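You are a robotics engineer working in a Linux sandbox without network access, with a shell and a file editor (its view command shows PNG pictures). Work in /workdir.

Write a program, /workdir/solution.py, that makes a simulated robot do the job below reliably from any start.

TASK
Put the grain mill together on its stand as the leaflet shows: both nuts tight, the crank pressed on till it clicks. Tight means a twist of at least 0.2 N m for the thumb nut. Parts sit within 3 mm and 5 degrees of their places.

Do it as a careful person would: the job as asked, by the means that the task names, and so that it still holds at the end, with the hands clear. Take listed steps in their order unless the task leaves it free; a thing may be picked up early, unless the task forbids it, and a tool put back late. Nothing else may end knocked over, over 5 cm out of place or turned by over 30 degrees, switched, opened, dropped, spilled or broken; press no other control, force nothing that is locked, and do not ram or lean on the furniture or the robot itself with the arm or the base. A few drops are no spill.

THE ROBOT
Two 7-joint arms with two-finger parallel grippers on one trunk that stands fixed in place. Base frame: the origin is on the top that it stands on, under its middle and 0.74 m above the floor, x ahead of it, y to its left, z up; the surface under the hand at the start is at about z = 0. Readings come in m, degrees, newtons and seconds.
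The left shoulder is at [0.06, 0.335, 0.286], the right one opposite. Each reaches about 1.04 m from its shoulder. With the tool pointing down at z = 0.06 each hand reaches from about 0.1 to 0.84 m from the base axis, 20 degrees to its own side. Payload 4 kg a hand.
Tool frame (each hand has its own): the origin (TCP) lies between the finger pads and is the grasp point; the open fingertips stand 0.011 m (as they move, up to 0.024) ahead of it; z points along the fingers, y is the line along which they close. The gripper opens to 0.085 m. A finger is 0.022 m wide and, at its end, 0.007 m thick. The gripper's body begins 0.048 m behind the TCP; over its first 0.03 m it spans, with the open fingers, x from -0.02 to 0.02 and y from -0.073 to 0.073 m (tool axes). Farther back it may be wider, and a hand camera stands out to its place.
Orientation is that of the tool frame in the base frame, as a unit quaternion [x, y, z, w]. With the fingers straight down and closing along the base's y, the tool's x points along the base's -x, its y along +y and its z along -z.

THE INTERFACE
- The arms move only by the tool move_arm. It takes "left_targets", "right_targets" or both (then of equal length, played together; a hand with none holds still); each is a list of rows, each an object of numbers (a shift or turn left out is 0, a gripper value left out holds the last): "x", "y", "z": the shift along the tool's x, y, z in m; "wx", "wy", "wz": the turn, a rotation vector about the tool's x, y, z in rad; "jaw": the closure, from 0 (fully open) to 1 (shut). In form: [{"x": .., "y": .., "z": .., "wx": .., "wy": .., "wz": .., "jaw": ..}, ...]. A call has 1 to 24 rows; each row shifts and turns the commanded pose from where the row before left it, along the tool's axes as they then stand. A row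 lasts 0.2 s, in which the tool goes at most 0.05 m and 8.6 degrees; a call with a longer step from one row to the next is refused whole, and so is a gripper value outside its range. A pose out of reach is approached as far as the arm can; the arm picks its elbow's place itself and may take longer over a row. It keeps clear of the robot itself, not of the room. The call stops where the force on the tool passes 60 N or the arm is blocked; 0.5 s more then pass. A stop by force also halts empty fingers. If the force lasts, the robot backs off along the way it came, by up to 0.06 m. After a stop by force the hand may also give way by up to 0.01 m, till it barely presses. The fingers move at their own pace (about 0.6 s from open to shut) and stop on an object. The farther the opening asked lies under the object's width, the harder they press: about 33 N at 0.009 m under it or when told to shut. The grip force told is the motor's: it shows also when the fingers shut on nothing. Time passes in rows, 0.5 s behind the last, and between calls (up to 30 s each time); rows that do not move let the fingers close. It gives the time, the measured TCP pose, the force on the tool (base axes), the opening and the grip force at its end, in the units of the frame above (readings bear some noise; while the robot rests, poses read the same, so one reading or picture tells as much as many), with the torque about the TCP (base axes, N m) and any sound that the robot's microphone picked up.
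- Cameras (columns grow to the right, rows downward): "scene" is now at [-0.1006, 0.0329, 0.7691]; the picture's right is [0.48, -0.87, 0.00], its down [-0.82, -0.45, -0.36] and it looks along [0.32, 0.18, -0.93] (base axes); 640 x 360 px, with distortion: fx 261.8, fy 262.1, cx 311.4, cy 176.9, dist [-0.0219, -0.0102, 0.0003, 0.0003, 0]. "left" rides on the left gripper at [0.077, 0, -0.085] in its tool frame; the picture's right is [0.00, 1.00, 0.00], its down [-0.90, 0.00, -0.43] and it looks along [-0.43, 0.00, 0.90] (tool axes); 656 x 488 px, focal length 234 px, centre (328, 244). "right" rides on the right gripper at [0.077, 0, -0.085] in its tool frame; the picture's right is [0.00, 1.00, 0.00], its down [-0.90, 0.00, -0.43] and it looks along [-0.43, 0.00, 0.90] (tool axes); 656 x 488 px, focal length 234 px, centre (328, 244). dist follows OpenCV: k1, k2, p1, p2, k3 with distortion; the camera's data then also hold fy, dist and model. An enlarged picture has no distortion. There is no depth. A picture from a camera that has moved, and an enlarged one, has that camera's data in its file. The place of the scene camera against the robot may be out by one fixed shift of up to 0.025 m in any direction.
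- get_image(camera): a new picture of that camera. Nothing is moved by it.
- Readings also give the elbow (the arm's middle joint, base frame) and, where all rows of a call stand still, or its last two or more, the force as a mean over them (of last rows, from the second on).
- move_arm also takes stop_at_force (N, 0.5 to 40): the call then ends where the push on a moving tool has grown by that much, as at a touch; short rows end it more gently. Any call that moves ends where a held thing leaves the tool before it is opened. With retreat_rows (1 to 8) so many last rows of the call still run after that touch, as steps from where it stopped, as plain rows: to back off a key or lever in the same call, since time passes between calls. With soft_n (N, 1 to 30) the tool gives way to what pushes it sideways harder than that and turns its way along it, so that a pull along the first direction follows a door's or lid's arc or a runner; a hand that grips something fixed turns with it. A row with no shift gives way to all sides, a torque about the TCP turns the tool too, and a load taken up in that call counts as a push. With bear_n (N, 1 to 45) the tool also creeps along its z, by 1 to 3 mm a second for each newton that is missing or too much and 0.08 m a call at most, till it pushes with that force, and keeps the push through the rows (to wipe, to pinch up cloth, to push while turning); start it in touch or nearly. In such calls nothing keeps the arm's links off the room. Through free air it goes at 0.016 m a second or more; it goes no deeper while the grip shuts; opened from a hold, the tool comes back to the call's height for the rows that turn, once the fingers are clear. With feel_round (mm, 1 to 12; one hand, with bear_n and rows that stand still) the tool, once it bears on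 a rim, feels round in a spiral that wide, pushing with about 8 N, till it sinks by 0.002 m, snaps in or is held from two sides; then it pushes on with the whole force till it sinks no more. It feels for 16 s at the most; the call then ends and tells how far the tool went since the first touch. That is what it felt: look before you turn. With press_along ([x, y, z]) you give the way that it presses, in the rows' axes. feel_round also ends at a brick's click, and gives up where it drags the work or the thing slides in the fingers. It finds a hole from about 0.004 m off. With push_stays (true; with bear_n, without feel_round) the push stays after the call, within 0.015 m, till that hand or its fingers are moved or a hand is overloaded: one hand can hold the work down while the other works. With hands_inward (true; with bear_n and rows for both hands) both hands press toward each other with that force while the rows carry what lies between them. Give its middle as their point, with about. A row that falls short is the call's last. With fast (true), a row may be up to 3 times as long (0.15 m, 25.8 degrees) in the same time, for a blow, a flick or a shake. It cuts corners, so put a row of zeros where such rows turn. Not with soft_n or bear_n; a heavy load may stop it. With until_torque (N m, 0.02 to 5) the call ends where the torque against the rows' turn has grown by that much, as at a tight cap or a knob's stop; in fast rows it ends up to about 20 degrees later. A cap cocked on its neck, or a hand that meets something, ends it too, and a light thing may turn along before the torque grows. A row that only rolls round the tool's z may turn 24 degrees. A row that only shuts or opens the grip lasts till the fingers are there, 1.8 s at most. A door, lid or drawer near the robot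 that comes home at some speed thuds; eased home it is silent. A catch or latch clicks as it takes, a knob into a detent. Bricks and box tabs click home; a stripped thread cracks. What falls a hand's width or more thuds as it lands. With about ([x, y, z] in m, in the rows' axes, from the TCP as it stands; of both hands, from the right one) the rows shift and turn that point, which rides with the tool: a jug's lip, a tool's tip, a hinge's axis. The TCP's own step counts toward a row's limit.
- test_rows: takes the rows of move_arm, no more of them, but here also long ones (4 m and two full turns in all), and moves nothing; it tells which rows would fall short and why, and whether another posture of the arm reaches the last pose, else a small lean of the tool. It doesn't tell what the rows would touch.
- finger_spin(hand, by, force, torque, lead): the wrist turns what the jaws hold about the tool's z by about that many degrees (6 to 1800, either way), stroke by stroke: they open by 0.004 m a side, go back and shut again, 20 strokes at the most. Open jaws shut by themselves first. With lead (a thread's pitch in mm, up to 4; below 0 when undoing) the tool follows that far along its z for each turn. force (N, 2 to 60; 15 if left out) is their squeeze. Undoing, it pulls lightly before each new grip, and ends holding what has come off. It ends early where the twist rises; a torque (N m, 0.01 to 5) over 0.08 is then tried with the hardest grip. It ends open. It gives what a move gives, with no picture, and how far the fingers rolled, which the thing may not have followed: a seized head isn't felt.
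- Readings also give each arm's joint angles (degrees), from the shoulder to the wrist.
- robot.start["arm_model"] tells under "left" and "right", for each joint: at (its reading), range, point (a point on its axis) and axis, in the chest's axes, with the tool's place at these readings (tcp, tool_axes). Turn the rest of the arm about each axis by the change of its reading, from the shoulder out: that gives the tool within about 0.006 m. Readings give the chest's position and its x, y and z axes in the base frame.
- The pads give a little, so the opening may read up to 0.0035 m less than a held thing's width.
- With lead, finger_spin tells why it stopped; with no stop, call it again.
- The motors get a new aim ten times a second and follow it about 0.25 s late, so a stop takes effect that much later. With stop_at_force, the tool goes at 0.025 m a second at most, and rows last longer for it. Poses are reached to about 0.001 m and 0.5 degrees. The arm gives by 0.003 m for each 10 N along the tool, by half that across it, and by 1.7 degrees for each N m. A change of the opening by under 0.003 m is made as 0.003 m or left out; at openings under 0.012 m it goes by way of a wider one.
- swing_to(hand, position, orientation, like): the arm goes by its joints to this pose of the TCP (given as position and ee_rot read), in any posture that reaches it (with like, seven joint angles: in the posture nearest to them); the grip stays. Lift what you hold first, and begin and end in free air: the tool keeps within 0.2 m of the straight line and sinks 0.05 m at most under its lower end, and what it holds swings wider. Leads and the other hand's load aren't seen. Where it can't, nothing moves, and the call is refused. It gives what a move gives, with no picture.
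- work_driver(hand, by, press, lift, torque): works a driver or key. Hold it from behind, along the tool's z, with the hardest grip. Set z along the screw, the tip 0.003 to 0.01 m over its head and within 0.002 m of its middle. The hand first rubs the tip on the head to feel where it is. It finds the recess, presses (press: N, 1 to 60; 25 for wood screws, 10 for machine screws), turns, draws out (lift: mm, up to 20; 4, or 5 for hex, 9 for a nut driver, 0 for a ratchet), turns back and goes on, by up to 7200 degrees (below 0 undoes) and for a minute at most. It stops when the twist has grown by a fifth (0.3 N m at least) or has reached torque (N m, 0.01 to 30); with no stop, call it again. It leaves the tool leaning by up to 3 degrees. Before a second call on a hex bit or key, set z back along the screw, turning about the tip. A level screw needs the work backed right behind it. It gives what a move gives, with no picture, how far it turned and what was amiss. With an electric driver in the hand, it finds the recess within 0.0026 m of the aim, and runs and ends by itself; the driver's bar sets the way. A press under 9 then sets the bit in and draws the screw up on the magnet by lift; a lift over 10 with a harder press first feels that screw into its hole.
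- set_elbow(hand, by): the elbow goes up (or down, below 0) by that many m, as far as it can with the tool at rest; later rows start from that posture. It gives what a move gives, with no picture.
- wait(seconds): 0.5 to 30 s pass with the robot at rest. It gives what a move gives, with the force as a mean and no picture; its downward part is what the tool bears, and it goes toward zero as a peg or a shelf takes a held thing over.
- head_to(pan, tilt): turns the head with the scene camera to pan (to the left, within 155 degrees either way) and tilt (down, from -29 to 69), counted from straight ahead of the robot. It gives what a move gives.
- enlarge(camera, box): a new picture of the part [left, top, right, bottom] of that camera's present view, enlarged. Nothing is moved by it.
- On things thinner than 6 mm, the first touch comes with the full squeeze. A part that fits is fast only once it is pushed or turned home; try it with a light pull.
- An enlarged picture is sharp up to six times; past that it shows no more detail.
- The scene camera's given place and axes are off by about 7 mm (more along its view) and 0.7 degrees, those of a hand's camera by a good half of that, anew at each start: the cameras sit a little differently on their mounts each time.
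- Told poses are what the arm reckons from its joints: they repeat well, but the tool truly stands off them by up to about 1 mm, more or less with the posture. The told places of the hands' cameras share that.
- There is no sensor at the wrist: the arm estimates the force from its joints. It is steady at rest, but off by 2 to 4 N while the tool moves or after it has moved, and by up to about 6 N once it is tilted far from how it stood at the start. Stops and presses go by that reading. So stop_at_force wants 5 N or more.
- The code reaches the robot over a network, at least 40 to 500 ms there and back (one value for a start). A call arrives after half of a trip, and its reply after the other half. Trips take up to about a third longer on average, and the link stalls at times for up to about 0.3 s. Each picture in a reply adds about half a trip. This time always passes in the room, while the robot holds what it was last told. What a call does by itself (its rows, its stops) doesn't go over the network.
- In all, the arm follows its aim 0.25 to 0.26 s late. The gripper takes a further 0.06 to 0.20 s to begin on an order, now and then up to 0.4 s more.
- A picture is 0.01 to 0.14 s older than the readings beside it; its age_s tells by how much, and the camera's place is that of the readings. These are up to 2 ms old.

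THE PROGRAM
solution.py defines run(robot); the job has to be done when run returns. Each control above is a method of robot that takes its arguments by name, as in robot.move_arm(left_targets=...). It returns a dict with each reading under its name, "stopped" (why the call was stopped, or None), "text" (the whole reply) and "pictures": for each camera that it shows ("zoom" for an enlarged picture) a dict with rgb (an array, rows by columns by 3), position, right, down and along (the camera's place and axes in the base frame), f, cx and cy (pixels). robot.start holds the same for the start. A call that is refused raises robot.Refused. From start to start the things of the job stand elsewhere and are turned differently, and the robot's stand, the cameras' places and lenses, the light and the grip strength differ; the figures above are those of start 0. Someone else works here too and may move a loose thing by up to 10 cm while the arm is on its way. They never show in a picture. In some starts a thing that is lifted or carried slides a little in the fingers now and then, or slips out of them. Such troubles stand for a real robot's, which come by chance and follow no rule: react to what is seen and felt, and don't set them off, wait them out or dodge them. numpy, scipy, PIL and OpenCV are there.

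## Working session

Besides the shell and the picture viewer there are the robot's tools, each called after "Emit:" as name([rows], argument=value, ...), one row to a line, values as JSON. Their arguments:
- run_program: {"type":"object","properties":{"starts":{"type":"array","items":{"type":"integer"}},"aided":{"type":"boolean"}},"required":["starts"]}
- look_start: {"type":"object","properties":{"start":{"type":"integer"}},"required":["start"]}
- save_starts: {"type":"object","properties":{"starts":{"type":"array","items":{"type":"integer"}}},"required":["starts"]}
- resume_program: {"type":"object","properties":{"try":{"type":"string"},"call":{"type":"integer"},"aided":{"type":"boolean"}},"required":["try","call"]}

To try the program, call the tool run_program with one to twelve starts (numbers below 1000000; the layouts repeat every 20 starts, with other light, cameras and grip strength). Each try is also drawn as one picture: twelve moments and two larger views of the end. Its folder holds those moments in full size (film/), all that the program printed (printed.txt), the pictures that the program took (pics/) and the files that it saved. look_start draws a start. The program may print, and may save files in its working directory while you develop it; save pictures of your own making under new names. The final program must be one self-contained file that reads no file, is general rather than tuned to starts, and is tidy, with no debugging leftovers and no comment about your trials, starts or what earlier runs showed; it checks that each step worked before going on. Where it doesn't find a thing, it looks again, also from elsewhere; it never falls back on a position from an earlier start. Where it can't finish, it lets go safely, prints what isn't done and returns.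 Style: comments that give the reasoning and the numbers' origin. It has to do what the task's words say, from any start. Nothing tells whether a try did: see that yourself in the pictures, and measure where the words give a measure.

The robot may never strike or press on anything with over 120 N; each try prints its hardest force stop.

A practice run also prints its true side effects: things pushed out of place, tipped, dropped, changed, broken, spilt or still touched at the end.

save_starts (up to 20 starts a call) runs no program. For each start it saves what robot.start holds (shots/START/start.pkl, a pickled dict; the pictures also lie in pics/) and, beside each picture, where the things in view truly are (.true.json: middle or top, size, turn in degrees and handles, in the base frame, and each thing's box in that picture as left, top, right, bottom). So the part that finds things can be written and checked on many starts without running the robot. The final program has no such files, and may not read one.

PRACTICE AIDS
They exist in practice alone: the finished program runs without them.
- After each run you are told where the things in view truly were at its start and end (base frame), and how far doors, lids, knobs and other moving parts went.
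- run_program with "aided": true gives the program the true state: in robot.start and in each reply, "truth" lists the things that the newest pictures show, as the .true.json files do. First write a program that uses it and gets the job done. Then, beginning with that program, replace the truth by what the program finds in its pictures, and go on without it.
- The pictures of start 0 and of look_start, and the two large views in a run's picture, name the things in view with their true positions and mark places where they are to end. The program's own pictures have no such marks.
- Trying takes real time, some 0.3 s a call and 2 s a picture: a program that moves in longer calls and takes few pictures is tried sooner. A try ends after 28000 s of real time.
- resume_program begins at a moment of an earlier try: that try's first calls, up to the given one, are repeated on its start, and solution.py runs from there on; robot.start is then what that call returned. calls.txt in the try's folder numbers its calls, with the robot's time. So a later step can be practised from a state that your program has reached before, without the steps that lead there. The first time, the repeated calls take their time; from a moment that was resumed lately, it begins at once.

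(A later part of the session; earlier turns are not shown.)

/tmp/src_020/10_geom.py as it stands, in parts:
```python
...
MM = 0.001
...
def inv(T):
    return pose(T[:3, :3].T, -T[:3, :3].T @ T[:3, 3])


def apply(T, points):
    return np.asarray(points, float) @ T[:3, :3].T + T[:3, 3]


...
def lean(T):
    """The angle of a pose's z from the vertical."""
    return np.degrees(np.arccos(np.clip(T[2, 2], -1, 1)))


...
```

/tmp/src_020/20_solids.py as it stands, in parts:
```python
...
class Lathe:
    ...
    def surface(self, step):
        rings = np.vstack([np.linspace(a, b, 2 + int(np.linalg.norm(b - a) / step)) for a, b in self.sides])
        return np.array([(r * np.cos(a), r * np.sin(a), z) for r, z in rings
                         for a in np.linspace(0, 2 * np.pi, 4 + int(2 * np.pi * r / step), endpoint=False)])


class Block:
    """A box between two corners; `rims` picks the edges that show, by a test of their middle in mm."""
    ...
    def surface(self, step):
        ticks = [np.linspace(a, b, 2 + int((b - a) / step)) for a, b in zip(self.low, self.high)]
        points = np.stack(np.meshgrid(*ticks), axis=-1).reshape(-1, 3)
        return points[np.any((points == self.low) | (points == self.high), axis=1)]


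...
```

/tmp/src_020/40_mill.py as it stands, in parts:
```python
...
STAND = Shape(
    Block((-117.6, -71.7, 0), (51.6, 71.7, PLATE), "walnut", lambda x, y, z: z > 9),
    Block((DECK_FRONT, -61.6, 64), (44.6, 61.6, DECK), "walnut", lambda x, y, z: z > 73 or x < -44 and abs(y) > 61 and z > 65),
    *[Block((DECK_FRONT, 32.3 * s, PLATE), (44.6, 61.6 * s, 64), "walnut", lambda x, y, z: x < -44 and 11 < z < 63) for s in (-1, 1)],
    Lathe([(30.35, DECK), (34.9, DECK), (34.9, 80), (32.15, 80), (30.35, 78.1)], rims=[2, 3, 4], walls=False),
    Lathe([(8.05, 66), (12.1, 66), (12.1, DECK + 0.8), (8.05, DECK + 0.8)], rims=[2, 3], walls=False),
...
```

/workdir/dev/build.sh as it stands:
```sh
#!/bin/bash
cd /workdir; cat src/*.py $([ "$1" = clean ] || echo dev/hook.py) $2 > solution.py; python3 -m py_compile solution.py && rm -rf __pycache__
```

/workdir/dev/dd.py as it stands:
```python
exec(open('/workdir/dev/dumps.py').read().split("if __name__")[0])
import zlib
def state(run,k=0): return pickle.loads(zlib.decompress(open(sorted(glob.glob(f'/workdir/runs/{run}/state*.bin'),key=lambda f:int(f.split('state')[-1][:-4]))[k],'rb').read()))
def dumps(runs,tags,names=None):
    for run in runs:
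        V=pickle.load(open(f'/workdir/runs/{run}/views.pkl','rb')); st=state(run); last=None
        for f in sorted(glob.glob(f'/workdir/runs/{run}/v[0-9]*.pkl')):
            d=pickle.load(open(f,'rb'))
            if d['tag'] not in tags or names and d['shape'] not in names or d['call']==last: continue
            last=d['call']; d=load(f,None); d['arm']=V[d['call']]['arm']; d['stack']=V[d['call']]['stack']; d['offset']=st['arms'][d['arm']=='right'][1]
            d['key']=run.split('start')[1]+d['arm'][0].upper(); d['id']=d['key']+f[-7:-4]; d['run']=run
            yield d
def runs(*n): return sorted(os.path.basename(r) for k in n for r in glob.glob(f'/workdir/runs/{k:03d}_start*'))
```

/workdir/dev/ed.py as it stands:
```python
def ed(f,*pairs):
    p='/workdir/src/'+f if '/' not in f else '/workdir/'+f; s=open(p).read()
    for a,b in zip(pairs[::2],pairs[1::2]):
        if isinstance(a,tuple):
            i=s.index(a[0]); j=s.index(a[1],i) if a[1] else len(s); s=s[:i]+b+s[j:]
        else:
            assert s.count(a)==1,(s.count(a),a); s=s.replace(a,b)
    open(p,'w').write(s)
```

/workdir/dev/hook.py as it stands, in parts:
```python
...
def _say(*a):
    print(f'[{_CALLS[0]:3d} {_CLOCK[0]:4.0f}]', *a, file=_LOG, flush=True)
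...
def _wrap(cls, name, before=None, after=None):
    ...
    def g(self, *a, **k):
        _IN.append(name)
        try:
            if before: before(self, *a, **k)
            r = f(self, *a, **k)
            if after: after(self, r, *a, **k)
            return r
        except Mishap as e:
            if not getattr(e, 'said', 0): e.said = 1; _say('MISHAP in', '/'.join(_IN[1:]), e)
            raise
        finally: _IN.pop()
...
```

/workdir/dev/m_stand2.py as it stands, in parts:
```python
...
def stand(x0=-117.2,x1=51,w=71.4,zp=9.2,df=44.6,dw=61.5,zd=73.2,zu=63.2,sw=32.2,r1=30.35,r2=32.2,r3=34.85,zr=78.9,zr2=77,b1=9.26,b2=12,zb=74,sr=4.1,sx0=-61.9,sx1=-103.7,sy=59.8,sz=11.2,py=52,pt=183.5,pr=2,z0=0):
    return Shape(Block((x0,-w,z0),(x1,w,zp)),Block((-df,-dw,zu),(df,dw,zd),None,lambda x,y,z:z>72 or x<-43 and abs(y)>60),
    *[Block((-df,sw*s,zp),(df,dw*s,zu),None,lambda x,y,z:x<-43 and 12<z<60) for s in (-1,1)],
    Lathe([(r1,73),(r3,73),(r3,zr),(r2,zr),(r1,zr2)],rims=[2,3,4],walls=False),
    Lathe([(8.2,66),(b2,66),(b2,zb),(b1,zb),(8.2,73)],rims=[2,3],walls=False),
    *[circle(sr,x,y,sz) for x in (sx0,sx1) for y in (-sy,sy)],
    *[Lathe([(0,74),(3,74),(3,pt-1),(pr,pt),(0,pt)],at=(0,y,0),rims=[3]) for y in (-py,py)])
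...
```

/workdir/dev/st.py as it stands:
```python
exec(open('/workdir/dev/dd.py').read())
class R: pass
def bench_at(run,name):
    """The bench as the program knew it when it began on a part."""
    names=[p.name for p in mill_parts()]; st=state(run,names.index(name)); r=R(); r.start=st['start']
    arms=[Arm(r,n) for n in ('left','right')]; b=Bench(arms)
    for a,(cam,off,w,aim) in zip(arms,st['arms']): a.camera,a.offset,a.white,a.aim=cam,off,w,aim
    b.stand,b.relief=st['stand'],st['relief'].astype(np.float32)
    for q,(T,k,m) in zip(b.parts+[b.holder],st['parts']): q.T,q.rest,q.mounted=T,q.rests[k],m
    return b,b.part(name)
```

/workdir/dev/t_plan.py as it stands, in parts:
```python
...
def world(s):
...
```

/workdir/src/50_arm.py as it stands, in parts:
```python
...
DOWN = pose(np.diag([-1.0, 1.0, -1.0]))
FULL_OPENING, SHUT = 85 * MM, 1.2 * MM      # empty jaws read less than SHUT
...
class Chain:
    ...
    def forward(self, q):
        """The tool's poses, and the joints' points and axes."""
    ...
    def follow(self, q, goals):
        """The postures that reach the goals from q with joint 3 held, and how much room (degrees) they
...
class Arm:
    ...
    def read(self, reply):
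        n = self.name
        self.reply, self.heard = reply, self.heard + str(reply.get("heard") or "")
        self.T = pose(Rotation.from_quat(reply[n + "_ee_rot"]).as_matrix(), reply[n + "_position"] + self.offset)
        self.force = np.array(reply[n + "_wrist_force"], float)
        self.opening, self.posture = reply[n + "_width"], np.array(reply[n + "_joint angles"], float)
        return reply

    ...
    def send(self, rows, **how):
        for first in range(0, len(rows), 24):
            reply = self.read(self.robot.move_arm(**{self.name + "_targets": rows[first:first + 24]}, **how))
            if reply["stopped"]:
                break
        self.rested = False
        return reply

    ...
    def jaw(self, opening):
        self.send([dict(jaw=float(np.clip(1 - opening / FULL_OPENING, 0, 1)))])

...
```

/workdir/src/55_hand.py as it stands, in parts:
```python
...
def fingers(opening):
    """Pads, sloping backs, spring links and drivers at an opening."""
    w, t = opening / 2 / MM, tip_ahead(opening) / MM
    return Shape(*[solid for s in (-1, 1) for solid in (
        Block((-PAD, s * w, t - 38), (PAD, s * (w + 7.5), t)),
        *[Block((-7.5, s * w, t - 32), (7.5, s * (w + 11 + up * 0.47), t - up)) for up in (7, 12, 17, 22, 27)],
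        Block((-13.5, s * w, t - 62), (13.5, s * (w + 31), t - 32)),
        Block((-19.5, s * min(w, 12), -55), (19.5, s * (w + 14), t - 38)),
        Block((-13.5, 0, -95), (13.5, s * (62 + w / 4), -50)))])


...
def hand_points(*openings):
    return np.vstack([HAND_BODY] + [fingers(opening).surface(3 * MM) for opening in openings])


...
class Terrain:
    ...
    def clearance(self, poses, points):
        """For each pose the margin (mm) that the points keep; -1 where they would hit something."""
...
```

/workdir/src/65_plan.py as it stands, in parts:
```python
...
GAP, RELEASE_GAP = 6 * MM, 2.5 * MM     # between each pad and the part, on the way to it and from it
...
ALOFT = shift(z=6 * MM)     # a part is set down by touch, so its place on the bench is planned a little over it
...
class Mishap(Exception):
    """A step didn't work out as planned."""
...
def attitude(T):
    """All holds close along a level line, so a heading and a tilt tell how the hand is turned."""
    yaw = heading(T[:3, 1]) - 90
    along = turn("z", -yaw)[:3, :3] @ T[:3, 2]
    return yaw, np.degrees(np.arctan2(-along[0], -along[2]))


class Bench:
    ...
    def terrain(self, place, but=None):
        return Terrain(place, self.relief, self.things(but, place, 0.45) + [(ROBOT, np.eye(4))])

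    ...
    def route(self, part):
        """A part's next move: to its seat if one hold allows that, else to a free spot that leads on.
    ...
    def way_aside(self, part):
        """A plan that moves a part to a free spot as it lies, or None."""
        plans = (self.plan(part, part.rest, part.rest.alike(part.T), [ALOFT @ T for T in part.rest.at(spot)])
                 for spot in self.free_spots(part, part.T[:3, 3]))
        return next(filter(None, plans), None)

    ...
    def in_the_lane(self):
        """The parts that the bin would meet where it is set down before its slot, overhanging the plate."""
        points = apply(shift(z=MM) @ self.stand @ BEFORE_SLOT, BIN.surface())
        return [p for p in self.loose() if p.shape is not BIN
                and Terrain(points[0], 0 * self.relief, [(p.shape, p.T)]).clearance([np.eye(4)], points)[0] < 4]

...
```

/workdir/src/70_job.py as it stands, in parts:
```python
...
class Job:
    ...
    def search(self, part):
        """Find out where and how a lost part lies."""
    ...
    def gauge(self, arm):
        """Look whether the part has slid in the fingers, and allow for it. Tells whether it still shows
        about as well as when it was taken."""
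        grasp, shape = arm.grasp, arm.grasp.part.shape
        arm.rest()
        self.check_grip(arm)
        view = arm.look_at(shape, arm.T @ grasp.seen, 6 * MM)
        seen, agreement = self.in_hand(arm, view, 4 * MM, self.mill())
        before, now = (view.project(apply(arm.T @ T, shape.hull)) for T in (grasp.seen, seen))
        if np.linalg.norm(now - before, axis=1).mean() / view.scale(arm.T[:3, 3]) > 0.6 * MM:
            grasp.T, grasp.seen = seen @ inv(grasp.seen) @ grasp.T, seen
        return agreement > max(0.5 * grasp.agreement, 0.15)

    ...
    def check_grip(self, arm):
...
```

```bash
cd /workdir && export OMP_NUM_THREADS=1 && cat > /tmp/t1.py <<'EOF'
exec(open('/workdir/dev/st.py').read())
from scipy.spatial import cKDTree
for run,z in (('022_start30',147.6),('022_start32',131.2)):
    b,p=bench_at(run,'lower bush')
    plan,rest=b.route(p)
    s=plan.places[0]
    print(run,plan.arm.name,attitude(s.T),s.T[:3,3]/MM,s.posture,s.cost)
    T=s.T.copy(); T[2,3]=z*MM
    H=apply(T,hand_points(plan.hold.width))
    S=apply(b.stand,STAND.surface())
    d,i=cKDTree(S).query(H); k=d.argmin(); print(' nearest',d[k]/MM,apply(inv(T),H[k:k+1])/MM,S[i[k]]/MM)
    for y in (-52,52):
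        print('  post top in tool',apply(inv(T)@b.stand,np.array([[0,y*MM,185*MM]]))/MM)
    q,_=plan.arm.chain.follow(s.posture[None],T[None]); print(q, plan.arm.chain.forward(q)[1][0][[3,5]]/MM)
EOF
python3 /tmp/t1.py
```

```text
022_start30 left (np.float64(-169.9860642418039), np.float64(25.000000000000004)) [375.1519 -50.767  102.0396] [ 65.0418  20.531    0.      88.6456  26.4713  66.3823 -84.8663] 2.3172386391813347
 nearest 5.42669301880904 [[  5.4     42.8    -21.4825]] [379.1936 -99.013  169.6522]
  post top in tool [[ 11.9453  51.21   -35.6961]]
  post top in tool [[ 28.3127 -51.21   -28.0639]]
[[  65.0462   31.1689    0.      102.6593   35.2274   45.0712 -100.091 ]] [[156.8049 134.7433 645.9487]
 [246.577  -73.558  428.2047]]
022_start32 left (np.float64(-190.01451444058733), np.float64(25.0)) [325.5988 -49.5976 102.0396] [ 68.8445  12.5674   0.      99.8605  25.6184  56.7792 -71.0144] 2.428138328666384
 nearest 2.7336248030202936 [[ 13.5    -53.1409 -50.    ]] [327.6068   2.8753 184.    ]
  post top in tool [[ 35.2436  51.21   -42.9274]]
  post top in tool [[ 18.8763 -51.21   -50.5596]]
[[ 68.855   26.9366   0.     115.5005  43.6509  31.6052 -95.3967]] [[134.0079 154.1957 661.0352]
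 [196.937  -26.8553 411.7742]]
```

```bash
cd /workdir && cat src/10_geom.py src/20_solids.py; cat dev/t_plan.py
```

```text
import itertools
import re

import cv2
import numpy as np
from scipy import ndimage
from scipy.spatial.transform import Rotation

MM = 0.001
UP = np.array([0.0, 0.0, 1.0])


# ----------------------------------------------------------------------------------------------
# Poses: 4 x 4 matrices, lengths in m, angles in degrees unless a name says otherwise
# ----------------------------------------------------------------------------------------------

def pose(rot=None, pos=(0.0, 0.0, 0.0)):
    T = np.eye(4)
    if rot is not None:
        T[:3, :3] = rot
    T[:3, 3] = pos
    return T


def shift(x=0.0, y=0.0, z=0.0):
    return pose(None, (x, y, z))


def exp_rot(rad):
    return cv2.Rodrigues(np.asarray(rad, float))[0]


def log_rot(rot):
    return Rotation.from_matrix(rot).as_rotvec()


def turn(axis, degrees):
    return pose(exp_rot(np.eye(3)["xyz".index(axis)] * np.radians(degrees)))


def twist(v):
    """The pose for a shift v[:3] and a rotation vector v[3:]."""
    return pose(exp_rot(v[3:]), v[:3])


def inv(T):
    return pose(T[:3, :3].T, -T[:3, :3].T @ T[:3, 3])


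def apply(T, points):
    return np.asarray(points, float) @ T[:3, :3].T + T[:3, 3]


def unit(v):
    return v / np.maximum(np.linalg.norm(v, axis=-1, keepdims=True), 1e-12)


def wrap(degrees, period=360.0):
    return (degrees + period / 2) % period - period / 2


def heading(v):
    return np.degrees(np.arctan2(v[1], v[0]))


def lean(T):
    """The angle of a pose's z from the vertical."""
    return np.degrees(np.arccos(np.clip(T[2, 2], -1, 1)))


def apart(A, B):
    """Distance and angle between two poses."""
    return np.linalg.norm(A[:3, 3] - B[:3, 3]), np.degrees(np.linalg.norm(log_rot(A[:3, :3].T @ B[:3, :3])))


# ----------------------------------------------------------------------------------------------
# Solids: they give the edges that a camera sees and tell what a ray hits. Sizes are given in mm.
# ----------------------------------------------------------------------------------------------

class Lathe:
    """A body of revolution from a closed (radius, height) profile; `rims` picks the corners that show."""

    def __init__(self, profile, paint=None, at=(0, 0, 0), along="z", rims=None, walls=True):
        self.profile = np.array(profile, float) * MM
        self.paint, self.walls = paint, walls
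        self.T = shift(*np.array(at, float) * MM) @ turn("y", 90 if along == "x" else 0)
        self.rims = [i for i in range(len(profile)) if profile[i][0] > 0] if rims is None else rims
        self.sides = list(zip(self.profile, np.roll(self.profile, -1, axis=0)))

    def edges(self, eye, step):
        points, ways = [np.zeros((0, 3))], [np.zeros((0, 3))]
        for r, z in self.profile[self.rims]:
            a = np.linspace(0, 2 * np.pi, max(12, int(2 * np.pi * r / step)), endpoint=False)
            points.append(np.column_stack([r * np.cos(a), r * np.sin(a), np.full(len(a), z)]))
            ways.append(np.column_stack([-np.sin(a), np.cos(a), np.zeros(len(a))]))
        # The outline of a wall lies where the line of sight grazes it. Profiles run outward along
        # the underside, so the outer walls are those that rise.
        for (r0, z0), (r1, z1) in self.sides if self.walls else ():
            if z1 - z0 < 2 * MM:
                continue
            graze = (r0 + (r1 - r0) / (z1 - z0) * (eye[2] - z0)) / max(np.hypot(eye[0], eye[1]), 1e-9)
            if abs(graze) < 1:
                for a in np.arctan2(eye[1], eye[0]) + np.array([-1, 1]) * np.arccos(graze):
                    p, w = line_samples([r0 * np.cos(a), r0 * np.sin(a), z0], [r1 * np.cos(a), r1 * np.sin(a), z1], step)
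                    points.append(p)
                    ways.append(w)
        return np.vstack(points), np.vstack(ways)

    def hit(self, start, way, near):
        """How far each ray goes to the surface (inf if it misses); hits nearer than `near` don't count."""
        best = np.full(len(way), np.inf)
        a0 = way[:, 0] ** 2 + way[:, 1] ** 2
        b0 = start[:, 0] * way[:, 0] + start[:, 1] * way[:, 1]
        c0 = start[:, 0] ** 2 + start[:, 1] ** 2
        with np.errstate(divide="ignore", invalid="ignore"):
            for (r0, z0), (r1, z1) in self.sides:
                if abs(z1 - z0) < 1e-6:
                    t = (z0 - start[:, 2]) / way[:, 2]
                    rr = c0 + t * (2 * b0 + t * a0)
                    best = np.where((t > near) & (rr > min(r0, r1) ** 2) & (rr < max(r0, r1) ** 2) & (t < best), t, best)
                elif max(r0, r1) > 0:
                    slope = (r1 - r0) / (z1 - z0)
                    r, dr = r0 + slope * (start[:, 2] - z0), slope * way[:, 2]
                    a, b, c = a0 - dr * dr, b0 - r * dr, c0 - r * r
                    root = np.sqrt(b * b - a * c)
                    for t in ((-b - root) / a, (-b + root) / a):
                        z = start[:, 2] + t * way[:, 2]
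                        best = np.where((t > near) & (z > min(z0, z1)) & (z < max(z0, z1)) & (t < best), t, best)
        return best

    def hull(self):
        a = np.linspace(0, 2 * np.pi, 16, endpoint=False)
        return np.vstack([np.column_stack([r * np.cos(a), r * np.sin(a), np.full(16, z)]) for r, z in self.profile])

    def surface(self, step):
        rings = np.vstack([np.linspace(a, b, 2 + int(np.linalg.norm(b - a) / step)) for a, b in self.sides])
        return np.array([(r * np.cos(a), r * np.sin(a), z) for r, z in rings
                         for a in np.linspace(0, 2 * np.pi, 4 + int(2 * np.pi * r / step), endpoint=False)])


class Block:
    """A box between two corners; `rims` picks the edges that show, by a test of their middle in mm."""

    def __init__(self, low, high, paint=None, rims=None):
        self.low, self.high = np.minimum(low, high) * MM, np.maximum(low, high) * MM
        self.paint, self.T = paint, np.eye(4)
        corners = self.hull()
        self.lines = [(a, b) for a, b in itertools.combinations(corners, 2)
                      if np.count_nonzero(a != b) == 1 and (rims is None or rims(*((a + b) / 2 / MM)))]

    def edges(self, eye, step):
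        found = [line_samples(a, b, step) for a, b in self.lines] + [(np.zeros((0, 3)),) * 2]
        return np.vstack([f[0] for f in found]), np.vstack([f[1] for f in found])

    def hit(self, start, way, near):
        with np.errstate(divide="ignore", invalid="ignore"):
            t0, t1 = (self.low - start) / way, (self.high - start) / way
        enter, leave = np.nanmax(np.minimum(t0, t1), axis=1), np.nanmin(np.maximum(t0, t1), axis=1)
        return np.where(leave > np.maximum(enter, near), np.maximum(enter, near), np.inf)

    def hull(self):
        return np.array(list(itertools.product(*zip(self.low, self.high))))

    def surface(self, step):
        ticks = [np.linspace(a, b, 2 + int((b - a) / step)) for a, b in zip(self.low, self.high)]
        points = np.stack(np.meshgrid(*ticks), axis=-1).reshape(-1, 3)
        return points[np.any((points == self.low) | (points == self.high), axis=1)]


def line_samples(a, b, step):
    a, b = np.asarray(a, float), np.asarray(b, float)
    n = max(1, int(np.linalg.norm(b - a) / step))
    return a + (b - a) * ((np.arange(n) + 0.5) / n)[:, None], np.tile(unit(b - a), (n, 1))


class Shape:
    """A rigid thing made of solids. rough: the size (mm) of the detail that they leave out."""

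    def __init__(self, *solids, rough=0.1):
        self.solids, self.rough = solids, rough * MM
        self.hull = np.vstack([apply(s.T, s.hull()) for s in solids])
        self.middle = (self.hull.min(0) + self.hull.max(0)) / 2
        self.size = self.hull.max(0) - self.hull.min(0)

    def edges(self, eye, step):
        found = [(s.T, *s.edges(apply(inv(s.T), eye), step)) for s in self.solids]
        return np.vstack([apply(T, p) for T, p, _ in found]), np.vstack([w @ T[:3, :3].T for T, _, w in found])

    def surface(self, step=5 * MM):
        return np.vstack([apply(s.T, s.surface(step)) for s in self.solids])

    def hits(self, start, way, near=0.0):
        """One row for each solid: how far each ray goes to it."""
        start = np.broadcast_to(start, way.shape)
        return np.array([s.hit((start - s.T[:3, 3]) @ s.T[:3, :3], way @ s.T[:3, :3], near) for s in self.solids])


def heights(shape, T, places):
    """How high a shape stands over each (x, y) place; -inf beside it."""
    above = np.column_stack([places.reshape(-1, 2), np.ones(places.size // 2)])
    down = np.tile(unit(-T[2, :3] + 1e-6), (len(above), 1))
    return 1 - shape.hits(apply(inv(T), above), down).min(0).reshape(places.shape[:-1])


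def in_sight(points, eye, things):
    """Which points see the eye past the (shape, pose) things."""
    way = unit(eye - points)
    far = np.linalg.norm(eye - points, axis=1)
    clear = np.ones(len(points), bool)
    for shape, T in things:
        back = inv(T)
        # A ray that starts on an outline grazes its own surface, so the first 0.7 mm are free.
        clear &= shape.hits(apply(back, points), way @ back[:3, :3].T, 0.7 * MM).min(0) > far
    return clear


exec(open('/workdir/dev/data.py').read())
def views(s):
    log=survey(s); V=[]
    for h in ('left','right'):
        b=np.median(np.vstack([e['zoom']['rgb'][::4,::4].reshape(-1,3) for e in log if e['hand']==h and e['T'][0,3]<0.4]),0)
        for e in log:
            if e['hand']==h:
                v=View(e['zoom'],told(e['zoom']),b); v.covers=[(fingers(e['w']),e['T'])]; V.append(v)
    return V
class R: pass
def world(s):
    r=R(); r.start=pickle.load(open(f'/workdir/shots/{s}/start.pkl','rb'))
    B=Bench([Arm(r,'left'),Arm(r,'right')]); TR=truth(s); used=[]
    for p in B.parts+[B.holder]:
        t=[t for t in TR if p.name.endswith(t['name']) and t not in used and not(t['name']=='spindle' and p is B.holder)]
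        if not t and p is B.holder: p.T=B.part('spindle').T@inv(IN_HOLDER); continue
        used.append(t[0]); p.T=true_pose(t[0])
        if p.name=='crank':
            p.rest=min(p.rests[1:3],key=lambda r:np.linalg.norm(r.T[2,:3]-p.T[2,:3]))
            m=apply(p.T,p.shape.middle); p.T=shift(*m[:2])@turn('z',heading(p.T[:,0]))@p.rest.poses[0]
    f=f'/tmp/world{s}.pkl'
    if not os.path.exists(f):
        V=views(s); B.stand=Rest(STAND,period=360).find(V,np.array([0.35,0]),count=3)[0][1]
        pickle.dump((B.stand,map_relief(V,B.things()+[(ROBOT,np.eye(4))])),open(f,'wb'))
    B.stand,B.relief=pickle.load(open(f,'rb'))
    return B
if __name__=='__main__':
  for s in map(int,sys.argv[1:]):
    B=world(s); line=f'{s}:'; t0=time.time()
    for q in B.in_the_lane():
        pl=B.way_aside(q); line+=f' LANE {q} {bool(pl)}'
        if pl: q.T=inv(ALOFT)@pl.places[0].T@inv(pl.grip)
    for p in B.parts:
        seat=B.stand@p.seat; line+=f" {p.name.split()[-1][:4]}="
        for k in range(4):
            try: pl,rest=B.route(p)
            except Mishap: line+='NONE'; break
            if not pl: line+='NONE'; break
            line+=f"{pl.arm.name[0]}{lean(pl.hold.T@DOWN):.0f}/{pl.picks[0].cost:.0f}/{pl.places[0].cost:.0f}"
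            if rest is None: break
            line+='>'; p.T,p.rest=inv(ALOFT)@pl.places[0].T@inv(pl.grip),rest
        p.T=seat; p.mounted=True
    print(line,f'{time.time()-t0:.0f}s',flush=True)
```

```bash
cd /workdir && export OMP_NUM_THREADS=1 && python3 - <<'EOF'
import sys; sys.path.insert(0,'/workdir/dev')
from ed import ed
ed('55_hand.py', '"""Pads, sloping backs, spring links and drivers at an opening."""', '"""Pads, sloping backs, inner and outer links and drivers at an opening."""',
'''        Block((-13.5, 0, -95), (13.5, s * (62 + w / 4), -50)))])''',
'''        *[Block((-13.5, s * (y - 12), z - 10), (13.5, s * y, z)) for y, z in np.linspace((w + 33, t - 45), (63 + w / 4, -57 - w / 2), 6)[:4]],
        Block((-13.5, 0, -95), (13.5, s * (62 + w / 4), -50)))])''')
EOF
head -20 dev/data.py; (python3 dev/t_plan.py 0 1 2 3 4 5 6 7 8 9 > /tmp/pa.txt 2>&1 & python3 dev/t_plan.py 10 11 12 13 14 15 16 17 18 19 > /tmp/pb.txt 2>&1; wait); cat /tmp/pa.txt /tmp/pb.txt
```

```text
exec(open('/workdir/dev/dv.py').read())
from importlib import util
sys.path.insert(0,'/workdir/dev')
from truth import truth
def survey(s): return pickle.load(open(glob.glob(f'/workdir/runs/00[89]_start{s}/log.pkl')[0],'rb'))
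SH={'flour bin':BIN,'bush':BUSH,'spindle':SPINDLE,'spacer':SPACER,'cone burr':CONE,'burr housing':HOUSING,'ring burr':RING_BURR,'hopper':HOPPER,'bridge':BRIDGE,'setting ring':SETTING_RING,'thumb nut':NUT,'crank':CRANK,'spindle holder':HOLDER}
def true_pose(t):
    n=t['name']; c=np.array(t['centre']); sh=SH[n]
    R=turn('z',t['yaw']+(90 if n=='flour bin' else 0))@turn('x',t['tilt'] if n=='crank' else 0)
    return shift(*c)@R@shift(*-sh.middle)
0: bin=r0/2/2 bush=l0/1/2 spin=r0/1/1 spac=r35/3/2 burr=l40/6/5 hous=r45/2/3 burr=l25/1/3 hopp=l0/1/3 brid=r20/1/1 nut=r0/1/1 nut=l0/1/1 bush=l0/1/1 ring=l0/1/1 cran=r30/3/1>l0/1/1 11s
1: bin=r0/1/2 bush=l0/1/2 spin=r15/1/1 spac=r35/2/2 burr=r45/4/2 hous=r45/4/3 burr=r40/2/2 hopp=l0/1/3 brid=l20/1/1 nut=l0/1/1 nut=r0/1/1 bush=l0/1/1 ring=r0/1/1 cran=r30/2/1>l0/1/1 11s
2: bin=r0/1/2 bush=r0/1/2 spin=l15/1/1 spac=r35/1/2 burr=r45/3/2 hous=r45/2/2 burr=r40/2/2 hopp=l0/2/3 brid=l0/1/2 nut=l0/2/1 nut=r0/1/1 bush=r0/1/2 ring=l0/1/1 cran=l45/1/2>r0/1/2 12s
3: bin=r0/2/2 bush=r0/1/2 spin=r0/1/1 spac=r35/2/2 burr=r45/2/2 hous=r45/3/3 burr=r45/1/3 hopp=l0/1/3 brid=l0/1/1 nut=r0/1/1 nut=r0/1/1 bush=l15/1/1 ring=r0/1/1 cran=r45/4/1>l0/1/1 12s
4: LANE burr housing True bin=r15/1/1 bush=l25/1/3 spin=r0/1/1 spac=r35/1/2 burr=l45/1/3 hous=r40/1/3 burr=r40/2/2 hopp=l0/1/3 brid=l0/1/1 nut=r0/4/1 nut=r0/1/1 bush=l0/3/1 ring=l0/1/1 cran=r35/1/2>r30/3/1>l0/1/1 37s
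5: bin=r15/3/1 bush=l0/1/2 spin=l15/1/1 spac=r35/2/2 burr=r45/2/2 hous=r45/1/3 burr=r25/1/3 hopp=r0/1/3 brid=l20/1/1 nut=r15/1/1 nut=r0/1/1 bush=l15/1/1 ring=l0/1/1 cran=l0/1/1>r45/2/1>l0/1/1 29s
6: bin=r15/2/1 bush=l0/1/2 spin=r0/1/1 spac=r35/1/2 burr=r45/2/2 hous=r40/1/3 burr=l40/1/4 hopp=l8/3/1>l0/1/3 brid=l20/1/1 nut=r0/1/1 nut=r0/1/1 bush=l15/3/1 ring=l0/1/1 cran=r30/2/1>l0/1/1 12s
7: bin=r15/2/1 bush=r0/1/2 spin=l0/1/1 spac=r35/3/2 burr=r45/1/2 hous=r45/1/2 burr=r45/1/2 hopp=r25/1/1>l0/1/3 brid=l0/1/1 nut=l35/3/1 nut=r0/1/1 bush=r0/1/2 ring=l0/1/1 cran=l0/1/1>r30/1/1>r0/1/2 37s
8: bin=l0/1/2 bush=l0/1/2 spin=r0/1/1 spac=r35/2/5 burr=l45/2/2 hous=l45/3/3 burr=l40/1/3 hopp=l0/1/3 brid=r0/1/1 nut=l0/1/1 nut=l25/1/1 bush=r0/1/1 ring=r0/1/1 cran=r30/4/5>r0/1/1 11s
9: bin=r0/1/2 bush=r0/1/2 spin=l15/1/1 spac=r45/2/2 burr=r40/3/2 hous=r45/1/3 burr=l25/1/3 hopp=l0/1/3 brid=r20/4/1 nut=l0/1/1 nut=r0/1/1 bush=l0/1/1 ring=l0/1/1 cran=r35/1/1>r0/1/1 9s
10: bin=r0/1/2 bush=r0/1/2 spin=l15/1/1 spac=r45/3/3 burr=l45/2/2 hous=l45/2/3 burr=l40/3/2 hopp=r0/1/3 brid=l0/1/1 nut=r0/1/1 nut=l0/1/1 bush=l15/1/1 ring=r0/1/1 cran=l30/2/1>r0/1/2 10s
11: bin=r15/1/1 bush=l0/1/2 spin=l15/1/1 spac=r35/1/2 burr=r45/1/2 hous=r40/4/2 burr=r45/1/2 hopp=l0/1/3 brid=l0/1/1 nut=r0/1/1 nut=l0/1/1 bush=l0/1/1 ring=l0/1/1 cran=r20/1/1>r30/2/1>l0/1/1 34s
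12: bin=r12/1/2 bush=l0/3/2 spin=r0/1/1 spac=l35/2/2 burr=l45/1/2 hous=r40/2/4 burr=l40/1/2 hopp=r0/1/3 brid=l0/1/1 nut=r0/1/1 nut=l0/1/1 bush=l25/1/2 ring=l0/1/1 cran=r30/2/3>r0/1/1 11s
13: bin=r0/1/2 bush=l0/1/2 spin=l15/1/1 spac=l25/1/3 burr=r45/1/2 hous=r40/3/2 burr=r45/2/3 hopp=l0/1/3 brid=l0/1/1 nut=r15/1/1 nut=r0/1/1 bush=l0/1/1 ring=l0/1/1 cran=l45/3/1>l0/1/1 12s
14: bin=l30/3/2>r30/1/1 bush=r0/3/2 spin=l0/1/1 spac=l25/3/3 burr=r45/1/2 hous=r45/2/2 burr=r45/1/2 hopp=l0/1/3 brid=l20/1/1 nut=r0/1/1 nut=l0/1/1 bush=r0/1/2 ring=l0/1/1 cran=l45/6/2>r0/1/2 17s
15: bin=r15/1/1 bush=l0/1/2 spin=r15/1/1 spac=l40/1/3 burr=l40/1/5 hous=r45/1/3 burr=r40/1/2 hopp=l0/1/3 brid=r0/2/1 nut=l25/2/1 nut=l0/1/1 bush=l0/1/1 ring=l0/1/1 cran=l0/2/1>l30/2/2>l0/1/1 29s
16: bin=l15/1/1 bush=r0/1/2 spin=r0/1/1 spac=r35/1/4 burr=l45/1/2 hous=l40/1/2 burr=l40/2/2 hopp=r0/1/3 brid=l20/1/1 nut=r0/1/1 nut=r0/1/1 bush=l0/1/1 ring=r0/1/1 cran=l35/1/2>l30/2/1>r0/1/1 32s
17: bin=r15/1/1 bush=r0/2/2 spin=r0/1/1 spac=r35/2/2 burr=r45/3/2 hous=r45/1/3 burr=l40/1/4 hopp=l0/1/3 brid=r35/1/1 nut=l0/1/1 nut=l0/1/1 bush=r0/1/1 ring=l0/1/1 cran=r30/3/1>l0/1/1 10s
18: bin=r15/1/1 bush=l0/1/2 spin=l15/1/1 spac=r40/3/2 burr=r40/2/2 hous=r40/1/2 burr=l40/1/5 hopp=l0/1/3 brid=l0/1/1 nut=r35/1/1 nut=r15/1/1 bush=l0/1/1 ring=l0/1/1 cran=l30/2/2>r0/1/2 12s
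19: bin=l30/4/1>r12/3/4 bush=r0/1/3 spin=r0/1/1 spac=r35/1/4 burr=r40/1/5 hous=r40/3/5 burr=r40/2/5 hopp=r0/1/3 brid=r20/1/1 nut=r0/2/1 nut=r0/2/1 bush=l25/1/2 ring=r25/2/1 cran=r30/1/2>l30/1/1>r0/3/2 39s
```

```bash
cd /workdir && export OMP_NUM_THREADS=1 && cat > dev/t_margin.py <<'EOF'
src=open('/workdir/dev/t_plan.py').read().split("if __name__")[0]; exec(src)
for s in map(int,sys.argv[1:]):
    B=world(s); line=f'{s}:'
    for q in B.in_the_lane():
        pl=B.way_aside(q)
        if pl: q.T=inv(ALOFT)@pl.places[0].T@inv(pl.grip)
    for p in B.parts:
        seat=B.stand@p.seat
        for k in range(4):
            pl,rest=B.route(p)
            if not pl: line+=f' {p} NONE'; break
            w=pl.hold.width
            a=B.terrain(p.T[:3,3],p).clearance([pl.picks[0].T],hand_points(w,w+2*GAP))[0]
            b=B.terrain(pl.places[0].T[:3,3],p).clearance([pl.places[0].T],hand_points(w,w+2*RELEASE_GAP))[0]
            if min(a,b)<2 or max(pl.picks[0].cost,pl.places[0].cost)>3.8: line+=f" | {p.name} {pl.arm.name[0]}{lean(pl.hold.T@DOWN):.0f} m {a:.0f}/{b:.0f} c {pl.picks[0].cost:.1f}/{pl.places[0].cost:.1f}"
            if rest is None: break
            p.T,p.rest=inv(ALOFT)@pl.places[0].T@inv(pl.grip),rest
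        p.T=seat; p.mounted=True
    print(line,flush=True)
EOF
(python3 dev/t_margin.py 0 1 2 3 4 5 6 7 8 9 > /tmp/pa.txt 2>&1 & python3 dev/t_margin.py 10 11 12 13 14 15 16 17 18 19 > /tmp/pb.txt 2>&1; wait); cat /tmp/pa.txt /tmp/pb.txt
```

```text
0: | cone burr l40 m 0/2 c 6.4/5.1 | ring burr l25 m 11/0 c 1.1/3.4 | hopper l0 m 11/0 c 0.7/3.0
1: | cone burr r45 m 11/4 c 4.0/1.7 | burr housing r45 m 11/2 c 3.9/2.5 | hopper l0 m 11/0 c 0.7/3.0
2: | hopper l0 m 11/0 c 2.5/3.2
3: | hopper l0 m 11/0 c 1.4/3.1 | crank r45 m 11/11 c 4.2/0.7
4: | lower bush l25 m 11/1 c 1.2/2.8 | hopper l0 m 11/1 c 1.1/3.1 | left thumb nut r0 m 11/7 c 4.4/1.2
5: | spacer r35 m 11/1 c 2.2/2.4 | ring burr r25 m 11/0 c 1.1/3.3 | hopper r0 m 11/1 c 0.8/3.2
6: | hopper l0 m 11/0 c 0.5/3.0
7: | hopper l0 m 11/1 c 0.7/3.1
8: | spacer r35 m 4/2 c 2.0/4.7 | hopper l0 m 11/0 c 0.7/3.0 | crank r30 m 11/4 c 3.8/5.1
9: | ring burr l25 m 11/0 c 1.0/3.5 | hopper l0 m 11/0 c 0.7/3.0 | bridge r20 m 11/7 c 4.1/1.0
10: | hopper r0 m 11/0 c 0.6/3.1
11: | burr housing r40 m 2/2 c 3.9/2.4 | hopper l0 m 11/1 c 1.4/3.1
12: | burr housing r40 m 11/2 c 2.2/4.4 | hopper r0 m 11/0 c 0.7/3.1
13: | hopper l0 m 11/0 c 0.6/3.0
14: | hopper l0 m 11/0 c 0.8/3.2 | crank l45 m 4/11 c 6.1/1.6
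15: | cone burr l40 m 11/2 c 0.9/5.2 | hopper l0 m 11/0 c 0.7/3.0
16: | spacer r35 m 11/2 c 1.5/4.3 | hopper r0 m 11/0 c 0.6/3.1
17: | ring burr l40 m 11/2 c 1.1/3.8 | hopper l0 m 11/0 c 0.8/3.0
18: | ring burr l40 m 11/2 c 0.9/4.8 | hopper l0 m 11/0 c 0.7/3.1
19: | flour bin l30 m 11/11 c 3.9/0.8 | flour bin r12 m 11/4 c 2.7/4.3 | spacer r35 m 11/2 c 0.9/4.3 | cone burr r40 m 11/2 c 1.4/5.0 | burr housing r40 m 7/2 c 3.2/5.2 | ring burr r40 m 11/2 c 1.5/5.2 | hopper r0 m 11/1 c 0.7/3.4
```

```bash
cd /workdir && python3 - <<'EOF'
import sys; sys.path.insert(0,'/workdir/dev')
from ed import ed
ed('55_hand.py', '6)[:4]],', '6)[1:4]],')
EOF
python3 - <<'EOF'
import re,glob,collections
import numpy as np
D=collections.defaultdict(list)
for f in sorted(glob.glob('/workdir/runs/02[02]_start*/dev.txt')+glob.glob('/workdir/runs/01[89]_start*/dev.txt')):
    part=None;j=None
    for l in open(f):
        m=re.search(r'== (.*) MB',l)
        if m: part=m[1]
        m=re.search(r'judge .*\] ([\d.]+) v\d+',l)
        if m: j=float(m[1])
        m=re.search(r'fit note_grasp .*\] ([\d.]+) v\d+ +err \[(.*)\] lean ([\d.]+)/(\d+)',l)
        if m: last=[float(m[1]),j,np.linalg.norm([float(x) for x in m[2].split()]),abs(float(m[3])-float(m[4])),f.split('/')[-2]]
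        m=re.search(r'taken, opening ([\d.]+)',l)
        if m: D[part].append(last+[float(m[1])])
for p,v in D.items():
    a=np.array([[x[0],x[1],x[2],x[3],x[5]] for x in v]); r=a[:,0]/a[:,1]
    print(f'{p:16s} n={len(v)} agree min/5/50 {a[:,0].min():.2f} {np.percentile(a[:,0],5):.2f} {np.median(a[:,0]):.2f} ratio {r.min():.2f} {np.percentile(r,5):.2f} opening {np.percentile(a[:,4],[0,5,50,95,100]).round(1)}')
    for x in v:
        if x[0]<0.3 or x[2]>2.5 or x[3]>3: print('      ',np.round(x[:4],2),x[4:])
EOF
```

```text
flour bin        n=51 agree min/5/50 0.31 0.34 0.43 ratio 0.67 0.88 opening [59.8 59.8 60.  60.2 60.5]
       [ 0.41  0.28 10.19 12.6 ] ['019_start12', 60.4]
       [0.45 0.43 3.23 0.2 ] ['022_start26', 60.0]
lower bush       n=39 agree min/5/50 0.34 0.48 0.55 ratio 0.79 0.89 opening [22.9 23.  23.6 24.1 24.2]
       [0.34 0.38 1.99 5.8 ] ['022_start30', 23.5]
spindle          n=35 agree min/5/50 0.40 0.43 0.51 ratio 0.70 0.76 opening [ 9.5  9.5  9.9 10.1 10.1]
spacer           n=35 agree min/5/50 0.59 0.61 0.73 ratio 0.71 0.84 opening [18.6 19.  19.6 20.1 20.2]
cone burr        n=37 agree min/5/50 0.14 0.39 0.46 ratio 0.37 1.08 opening [31.9 32.4 32.9 34.  34.1]
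       [0.54 0.54 2.9  2.2 ] ['019_start9', 32.4]
       [0.14 0.38 3.03 2.5 ] ['022_start28', 31.9]
burr housing     n=36 agree min/5/50 0.43 0.49 0.64 ratio 0.68 0.80 opening [58.7 58.8 59.7 60.1 60.1]
ring burr        n=34 agree min/5/50 0.49 0.54 0.71 ratio 0.80 0.86 opening [49.8 49.9 50.4 50.8 50.9]
hopper           n=36 agree min/5/50 0.08 0.27 0.53 ratio 0.12 0.46 opening [2.3 2.6 4.1 4.5 4.6]
       [0.33 0.59 3.04 1.6 ] ['018_start5', 2.7]
       [0.37 0.57 2.75 1.6 ] ['019_start4', 3.5]
       [0.29 0.58 2.04 1.7 ] ['020_start4', 2.4]
       [0.08 0.65 6.72 0.5 ] ['020_start7', 2.3]
       [0.19 0.57 3.27 0.1 ] ['022_start26', 4.2]
bridge           n=31 agree min/5/50 0.58 0.70 0.74 ratio 0.88 0.91 opening [25.8 25.8 26.  26.1 26.1]
left thumb nut   n=31 agree min/5/50 0.62 0.64 0.72 ratio 0.91 0.96 opening [25.1 25.2 25.5 26.  26.1]
right thumb nut  n=31 agree min/5/50 0.56 0.59 0.69 ratio 0.93 0.97 opening [25.1 25.2 25.5 26.  26.1]
upper bush       n=31 agree min/5/50 0.30 0.43 0.56 ratio 0.96 0.97 opening [22.7 22.8 23.2 24.  24.2]
       [0.3  0.3  1.85 6.8 ] ['018_start10', 23.2]
setting ring     n=32 agree min/5/50 0.37 0.38 0.43 ratio 0.82 0.88 opening [30.7 30.9 31.6 32.  32. ]
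crank            n=72 agree min/5/50 0.35 0.46 0.57 ratio 0.89 0.92 opening [ 4.8 14.  23.6 24.1 24.2]
```

```bash
cd /workdir && python3 - <<'EOF'
import re,glob,collections
import numpy as np
D=collections.defaultdict(list)
for f in sorted(glob.glob('/workdir/runs/02[02]_start*/dev.txt')+glob.glob('/workdir/runs/01[89]_start*/dev.txt')):
    part=None;j=None
    for l in open(f):
        m=re.search(r'== (.*) MB',l)
        if m: part=m[1]
        m=re.search(r'fit in_hand .*\] ([\d.]+) v\d+',l)
        if m: j=float(m[1])
        m=re.search(r'gauge (\w+) base ([\d.]+) +err \[(.*)\] lean ([\d.]+)/(\d+)',l)
        if m: D[part].append([j,float(m[2]),np.linalg.norm([float(x) for x in m[3].split()]),abs(float(m[4])-float(m[5])),f.split('/')[-2]])
for p,v in D.items():
    a=np.array([x[:4] for x in v])
    print(f'{p:16s} n={len(v)} agree {np.percentile(a[:,0],[0,5,10,50]).round(2)} err {np.percentile(a[:,2],[50,90]).round(1)}')
    for x in v:
        if x[0]<0.3 or x[2]>3 or x[3]>3: print('      ',np.round(x[:4],2),x[4:])
EOF
```

```text
flour bin        n=47 agree [0.13 0.41 0.45 0.52] err [0.9 2.3]
       [ 0.39  0.41 10.55 12.8 ] ['019_start12']
       [ 0.13  0.14 17.08 47.7 ] ['019_start12']
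lower bush       n=31 agree [0.48 0.5  0.51 0.59] err [1.2 1.8]
       [0.52 0.7  2.16 5.8 ] ['022_start30']
spindle          n=28 agree [0.51 0.54 0.55 0.64] err [0.8 1.3]
spacer           n=28 agree [0.57 0.6  0.6  0.7 ] err [0.7 1.3]
cone burr        n=33 agree [0.25 0.26 0.32 0.48] err [0.7 4.1]
       [0.26 0.15 4.52 7.8 ] ['022_start28']
       [0.31 0.15 5.26 8.5 ] ['022_start28']
       [0.25 0.15 4.44 8.3 ] ['022_start28']
       [0.25 0.15 5.15 7.3 ] ['022_start28']
burr housing     n=30 agree [0.22 0.61 0.63 0.71] err [0.6 1.1]
       [0.22 0.68 5.32 3.6 ] ['019_start4']
ring burr        n=30 agree [0.44 0.67 0.71 0.74] err [0.8 1.5]
       [0.44 0.82 1.72 7.4 ] ['022_start28']
hopper           n=34 agree [0.14 0.18 0.25 0.64] err [1.5 5. ]
       [0.28 0.37 6.   3.8 ] ['019_start4']
       [0.23 0.37 3.27 2.4 ] ['019_start4']
       [0.14 0.62 5.69 7.8 ] ['020_start4']
       [0.2  0.62 6.05 9.4 ] ['020_start4']
       [0.14 0.08 6.91 8.6 ] ['020_start7']
       [0.38 0.32 3.11 0.2 ] ['022_start26']
bridge           n=27 agree [0.64 0.7  0.7  0.81] err [0.6 1. ]
left thumb nut   n=27 agree [0.62 0.64 0.67 0.71] err [0.8 1.3]
right thumb nut  n=27 agree [0.65 0.65 0.66 0.7 ] err [0.7 1.3]
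upper bush       n=27 agree [0.48 0.49 0.51 0.56] err [1.2 1.7]
setting ring     n=27 agree [0.26 0.44 0.45 0.52] err [1.  1.5]
       [0.26 0.48 2.78 3.5 ] ['019_start14']
crank            n=62 agree [0.49 0.5  0.53 0.62] err [0.9 1.6]
       [0.62 0.68 4.33 6.3 ] ['022_start26']
```

```bash
cd /workdir && python3 - <<'EOF'
import sys; sys.path.insert(0,'/workdir/dev')
from ed import ed
ed('70_job.py', 'return agreement > max(0.5 * grasp.agreement, 0.15)', 'return agreement > max(0.5 * grasp.agreement, 0.28)')
EOF
for f in runs/01[4-9]_start*/dev.txt runs/02*_start*/dev.txt; do grep -A12 "MISHAP.*\(slipped\|askew\)" $f | grep "MISHAP.*\(slipped\|askew\)\|found\|search" | cut -c1-150 | sed "s/^/$(echo $f | cut -d/ -f2) /; s/  */ /g; s/MISHAP in//"; done | head -70
```

```text
014_start1 [279 633]  take the burr housing slipped out
014_start1 [285 650] search burr housing
014_start1 [347 872] search burr housing
016_start5 [191 474]  take the spacer slipped out
016_start5 [192 490] REFUSED swing_to it found no way there; nothing moved {'position': [0.116, 0.115, 0.286], 'like': [108.101, 32.33, 0.0, 83.373, 38.597,
016_start5 [193 494] REFUSED swing_to it found no way there; nothing moved {'position': [0.116, 0.115, 0.286], 'like': [108.101, 32.33, 0.0, 83.373, 38.597,
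016_start5 [194 496] REFUSED swing_to it found no way there; nothing moved {'position': [0.116, 0.115, 0.286], 'like': [108.101, 32.33, 0.0, 83.373, 38.597,
016_start5 [209 525] REFUSED swing_to it found no way there; nothing moved {'position': [0.369, 0.054, 0.286], 'like': [77.158, 27.846, 0.0, 91.239, 46.682,
016_start5 [385 842]  take the bridge slipped out
016_start5 [443 956]  screw_on the left thumb nut slipped out
018_start8 [314 679]  put_on/thread/carry/check_grip the ring burr slipped out
018_start8 [314 679] search ring burr [ 331.8 -216.1 64.4]
019_start11 [587 1452]  take/check_grip the setting ring slipped out
019_start11 [587 1452] search setting ring [198. -47.3 24.8]
019_start11 [608 1550] found setting ring [199.8 -50. 0. ] err [ 1.8 0. -0.1] lean 0.0/0
019_start12 [ 86 310]  slide_in/check_grip the flour bin slipped out
019_start12 [ 86 310] search flour bin [229.7 -49.6 72.8]
019_start12 [106 415] found flour bin [199. -52.7 0. ] err [-2. 0.3 -8.1] lean 0.0/14
019_start12 [697 1838]  put_on/thread/carry/check_grip the setting ring slipped out
019_start12 [697 1838] search setting ring [206.7 -89.8 116. ]
019_start12 [715 1886] found setting ring [162.7 -98.4 0. ] err [-0.3 -0.4 -0.1] lean 0.0/0
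019_start4 [296 605]  put_on/thread/carry/check_grip the burr housing slipped out
019_start4 [296 605] search burr housing [201.8 116.3 71.4]
019_start4 [314 647] found burr housing [130.3 175.8 0. ] err [ 0.3 -0.2 0. ] lean 0.0/0
019_start9 [271 723]  put_on/thread/carry/check_grip the cone burr slipped out
019_start9 [271 723] search cone burr [303.1 40.2 126.1]
019_start9 [291 802] found cone burr [244.3 16.1 0. ] err [-0.7 0.1 -0.9] lean 15.7/19
019_start9 [296 814] search cone burr [244.3 16.1 17.1]
019_start9 [314 895] found cone burr [244.5 15.7 0. ] err [-0.5 -0.3 -0.6] lean 17.1/19
020_start16 [268 591]  put_on/thread/carry/check_grip the burr housing slipped out
020_start16 [268 591] search burr housing [186.2 -45. 69.9]
020_start16 [289 694] found burr housing [156.4 -18.3 0. ] err [ 0.4 -0.3 0. ] lean 0.0/0
020_start39 [258 557]  put_on/thread/carry/check_grip the cone burr slipped out
020_start39 [258 557] search cone burr [ 236.1 -648.1 113.1]
020_start39 [275 585] found cone burr [ 248.7 -667.8 0. ] err [-0.3 0.2 0. ] lean 0.0/0
020_start7 [367 880]  put_on/thread/press/check_grip the hopper slipped out
020_start7 [367 880] search hopper [405.3 137.7 116. ]
020_start7 [403 975] found hopper [550.8 79.7 3.9] err [148.8 -60.3 -94.3] lean 69.0/39
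022_start22 [ 84 311]  slide_in/carry/check_grip the flour bin slipped out
022_start22 [ 84 311] search flour bin [208. 145.7 74.2]
022_start22 [101 360] found flour bin [191.8 144.9 0. ] err [-0.2 1.9 -0.1] lean 0.0/0
022_start22 [310 689]  put_on/thread/carry/check_grip the burr housing slipped out
022_start22 [310 689] search burr housing [341.4 187.7 222.8]
022_start22 [328 768] found burr housing [194.5 268.3 0. ] err [-0.5 -0.7 0. ] lean 0.0/0
022_start26 [241 581]  put_on/thread/carry/check_grip the cone burr slipped out
022_start26 [241 581] search cone burr [452.9 -0.7 98.3]
022_start26 [260 640] found cone burr [468.9 3.8 0. ] err [-0.1 -1.2 0. ] lean 0.0/0
022_start28 [129 411]  put_on/thread/carry/check_grip the lower bush slipped out
022_start28 [129 411] search lower bush [217.1 50.3 60.6]
022_start28 [148 475] found lower bush [178.8 63.4 0. ] err [ 0.8 0.4 -0.4] lean 0.0/0
```

```bash
cd /workdir && cat > dev/x_drop.py <<'EOF'

import base64
_P = dict(spindle=0.6); _P0 = 0.33; _FORCE = {}
_RNG = [None]; _DROPPED = set()
_go = Job.go
def _go2(job, arm, *goals, **how):
    if _RNG[0] is None: _RNG[0] = np.random.default_rng(int(abs(job.bench.stand[:2, 3]).sum() * 1e9) % 2 ** 31)
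    if _IN and _IN[-1] == 'carry' and len(goals) > 3 and arm.grasp and arm.grasp.part.name not in _DROPPED:
        name = arm.grasp.part.name
        if _RNG[0].random() < _P.get(name, _P0):
            _DROPPED.add(name)
            rows = arm.rows(goals, how['pace']); k = int(_RNG[0].random() * 0.75 * len(rows))
            rows = rows[:k + 4] + [{}] * 4
            rows[k] = dict(rows[k], jaw=float(np.clip(1 - (arm.opening + 0.012) / FULL_OPENING, 0, 1)))
            for first in range(0, len(rows), 24): arm.send(rows[first:first + 24])
            arm.aim = arm.T; arm.jaw(0)
            _say('DROP', name, k, 'of', len(goals), (arm.T @ arm.grasp.T)[:3, 3] / MM)
            job.check_grip(arm)
            raise Mishap('dev drop failed')
    return _go(job, arm, *goals, **how)
Job.go = _go2
EOF
dev/build.sh dev dev/x_drop.py
```

```text
(no output)
```

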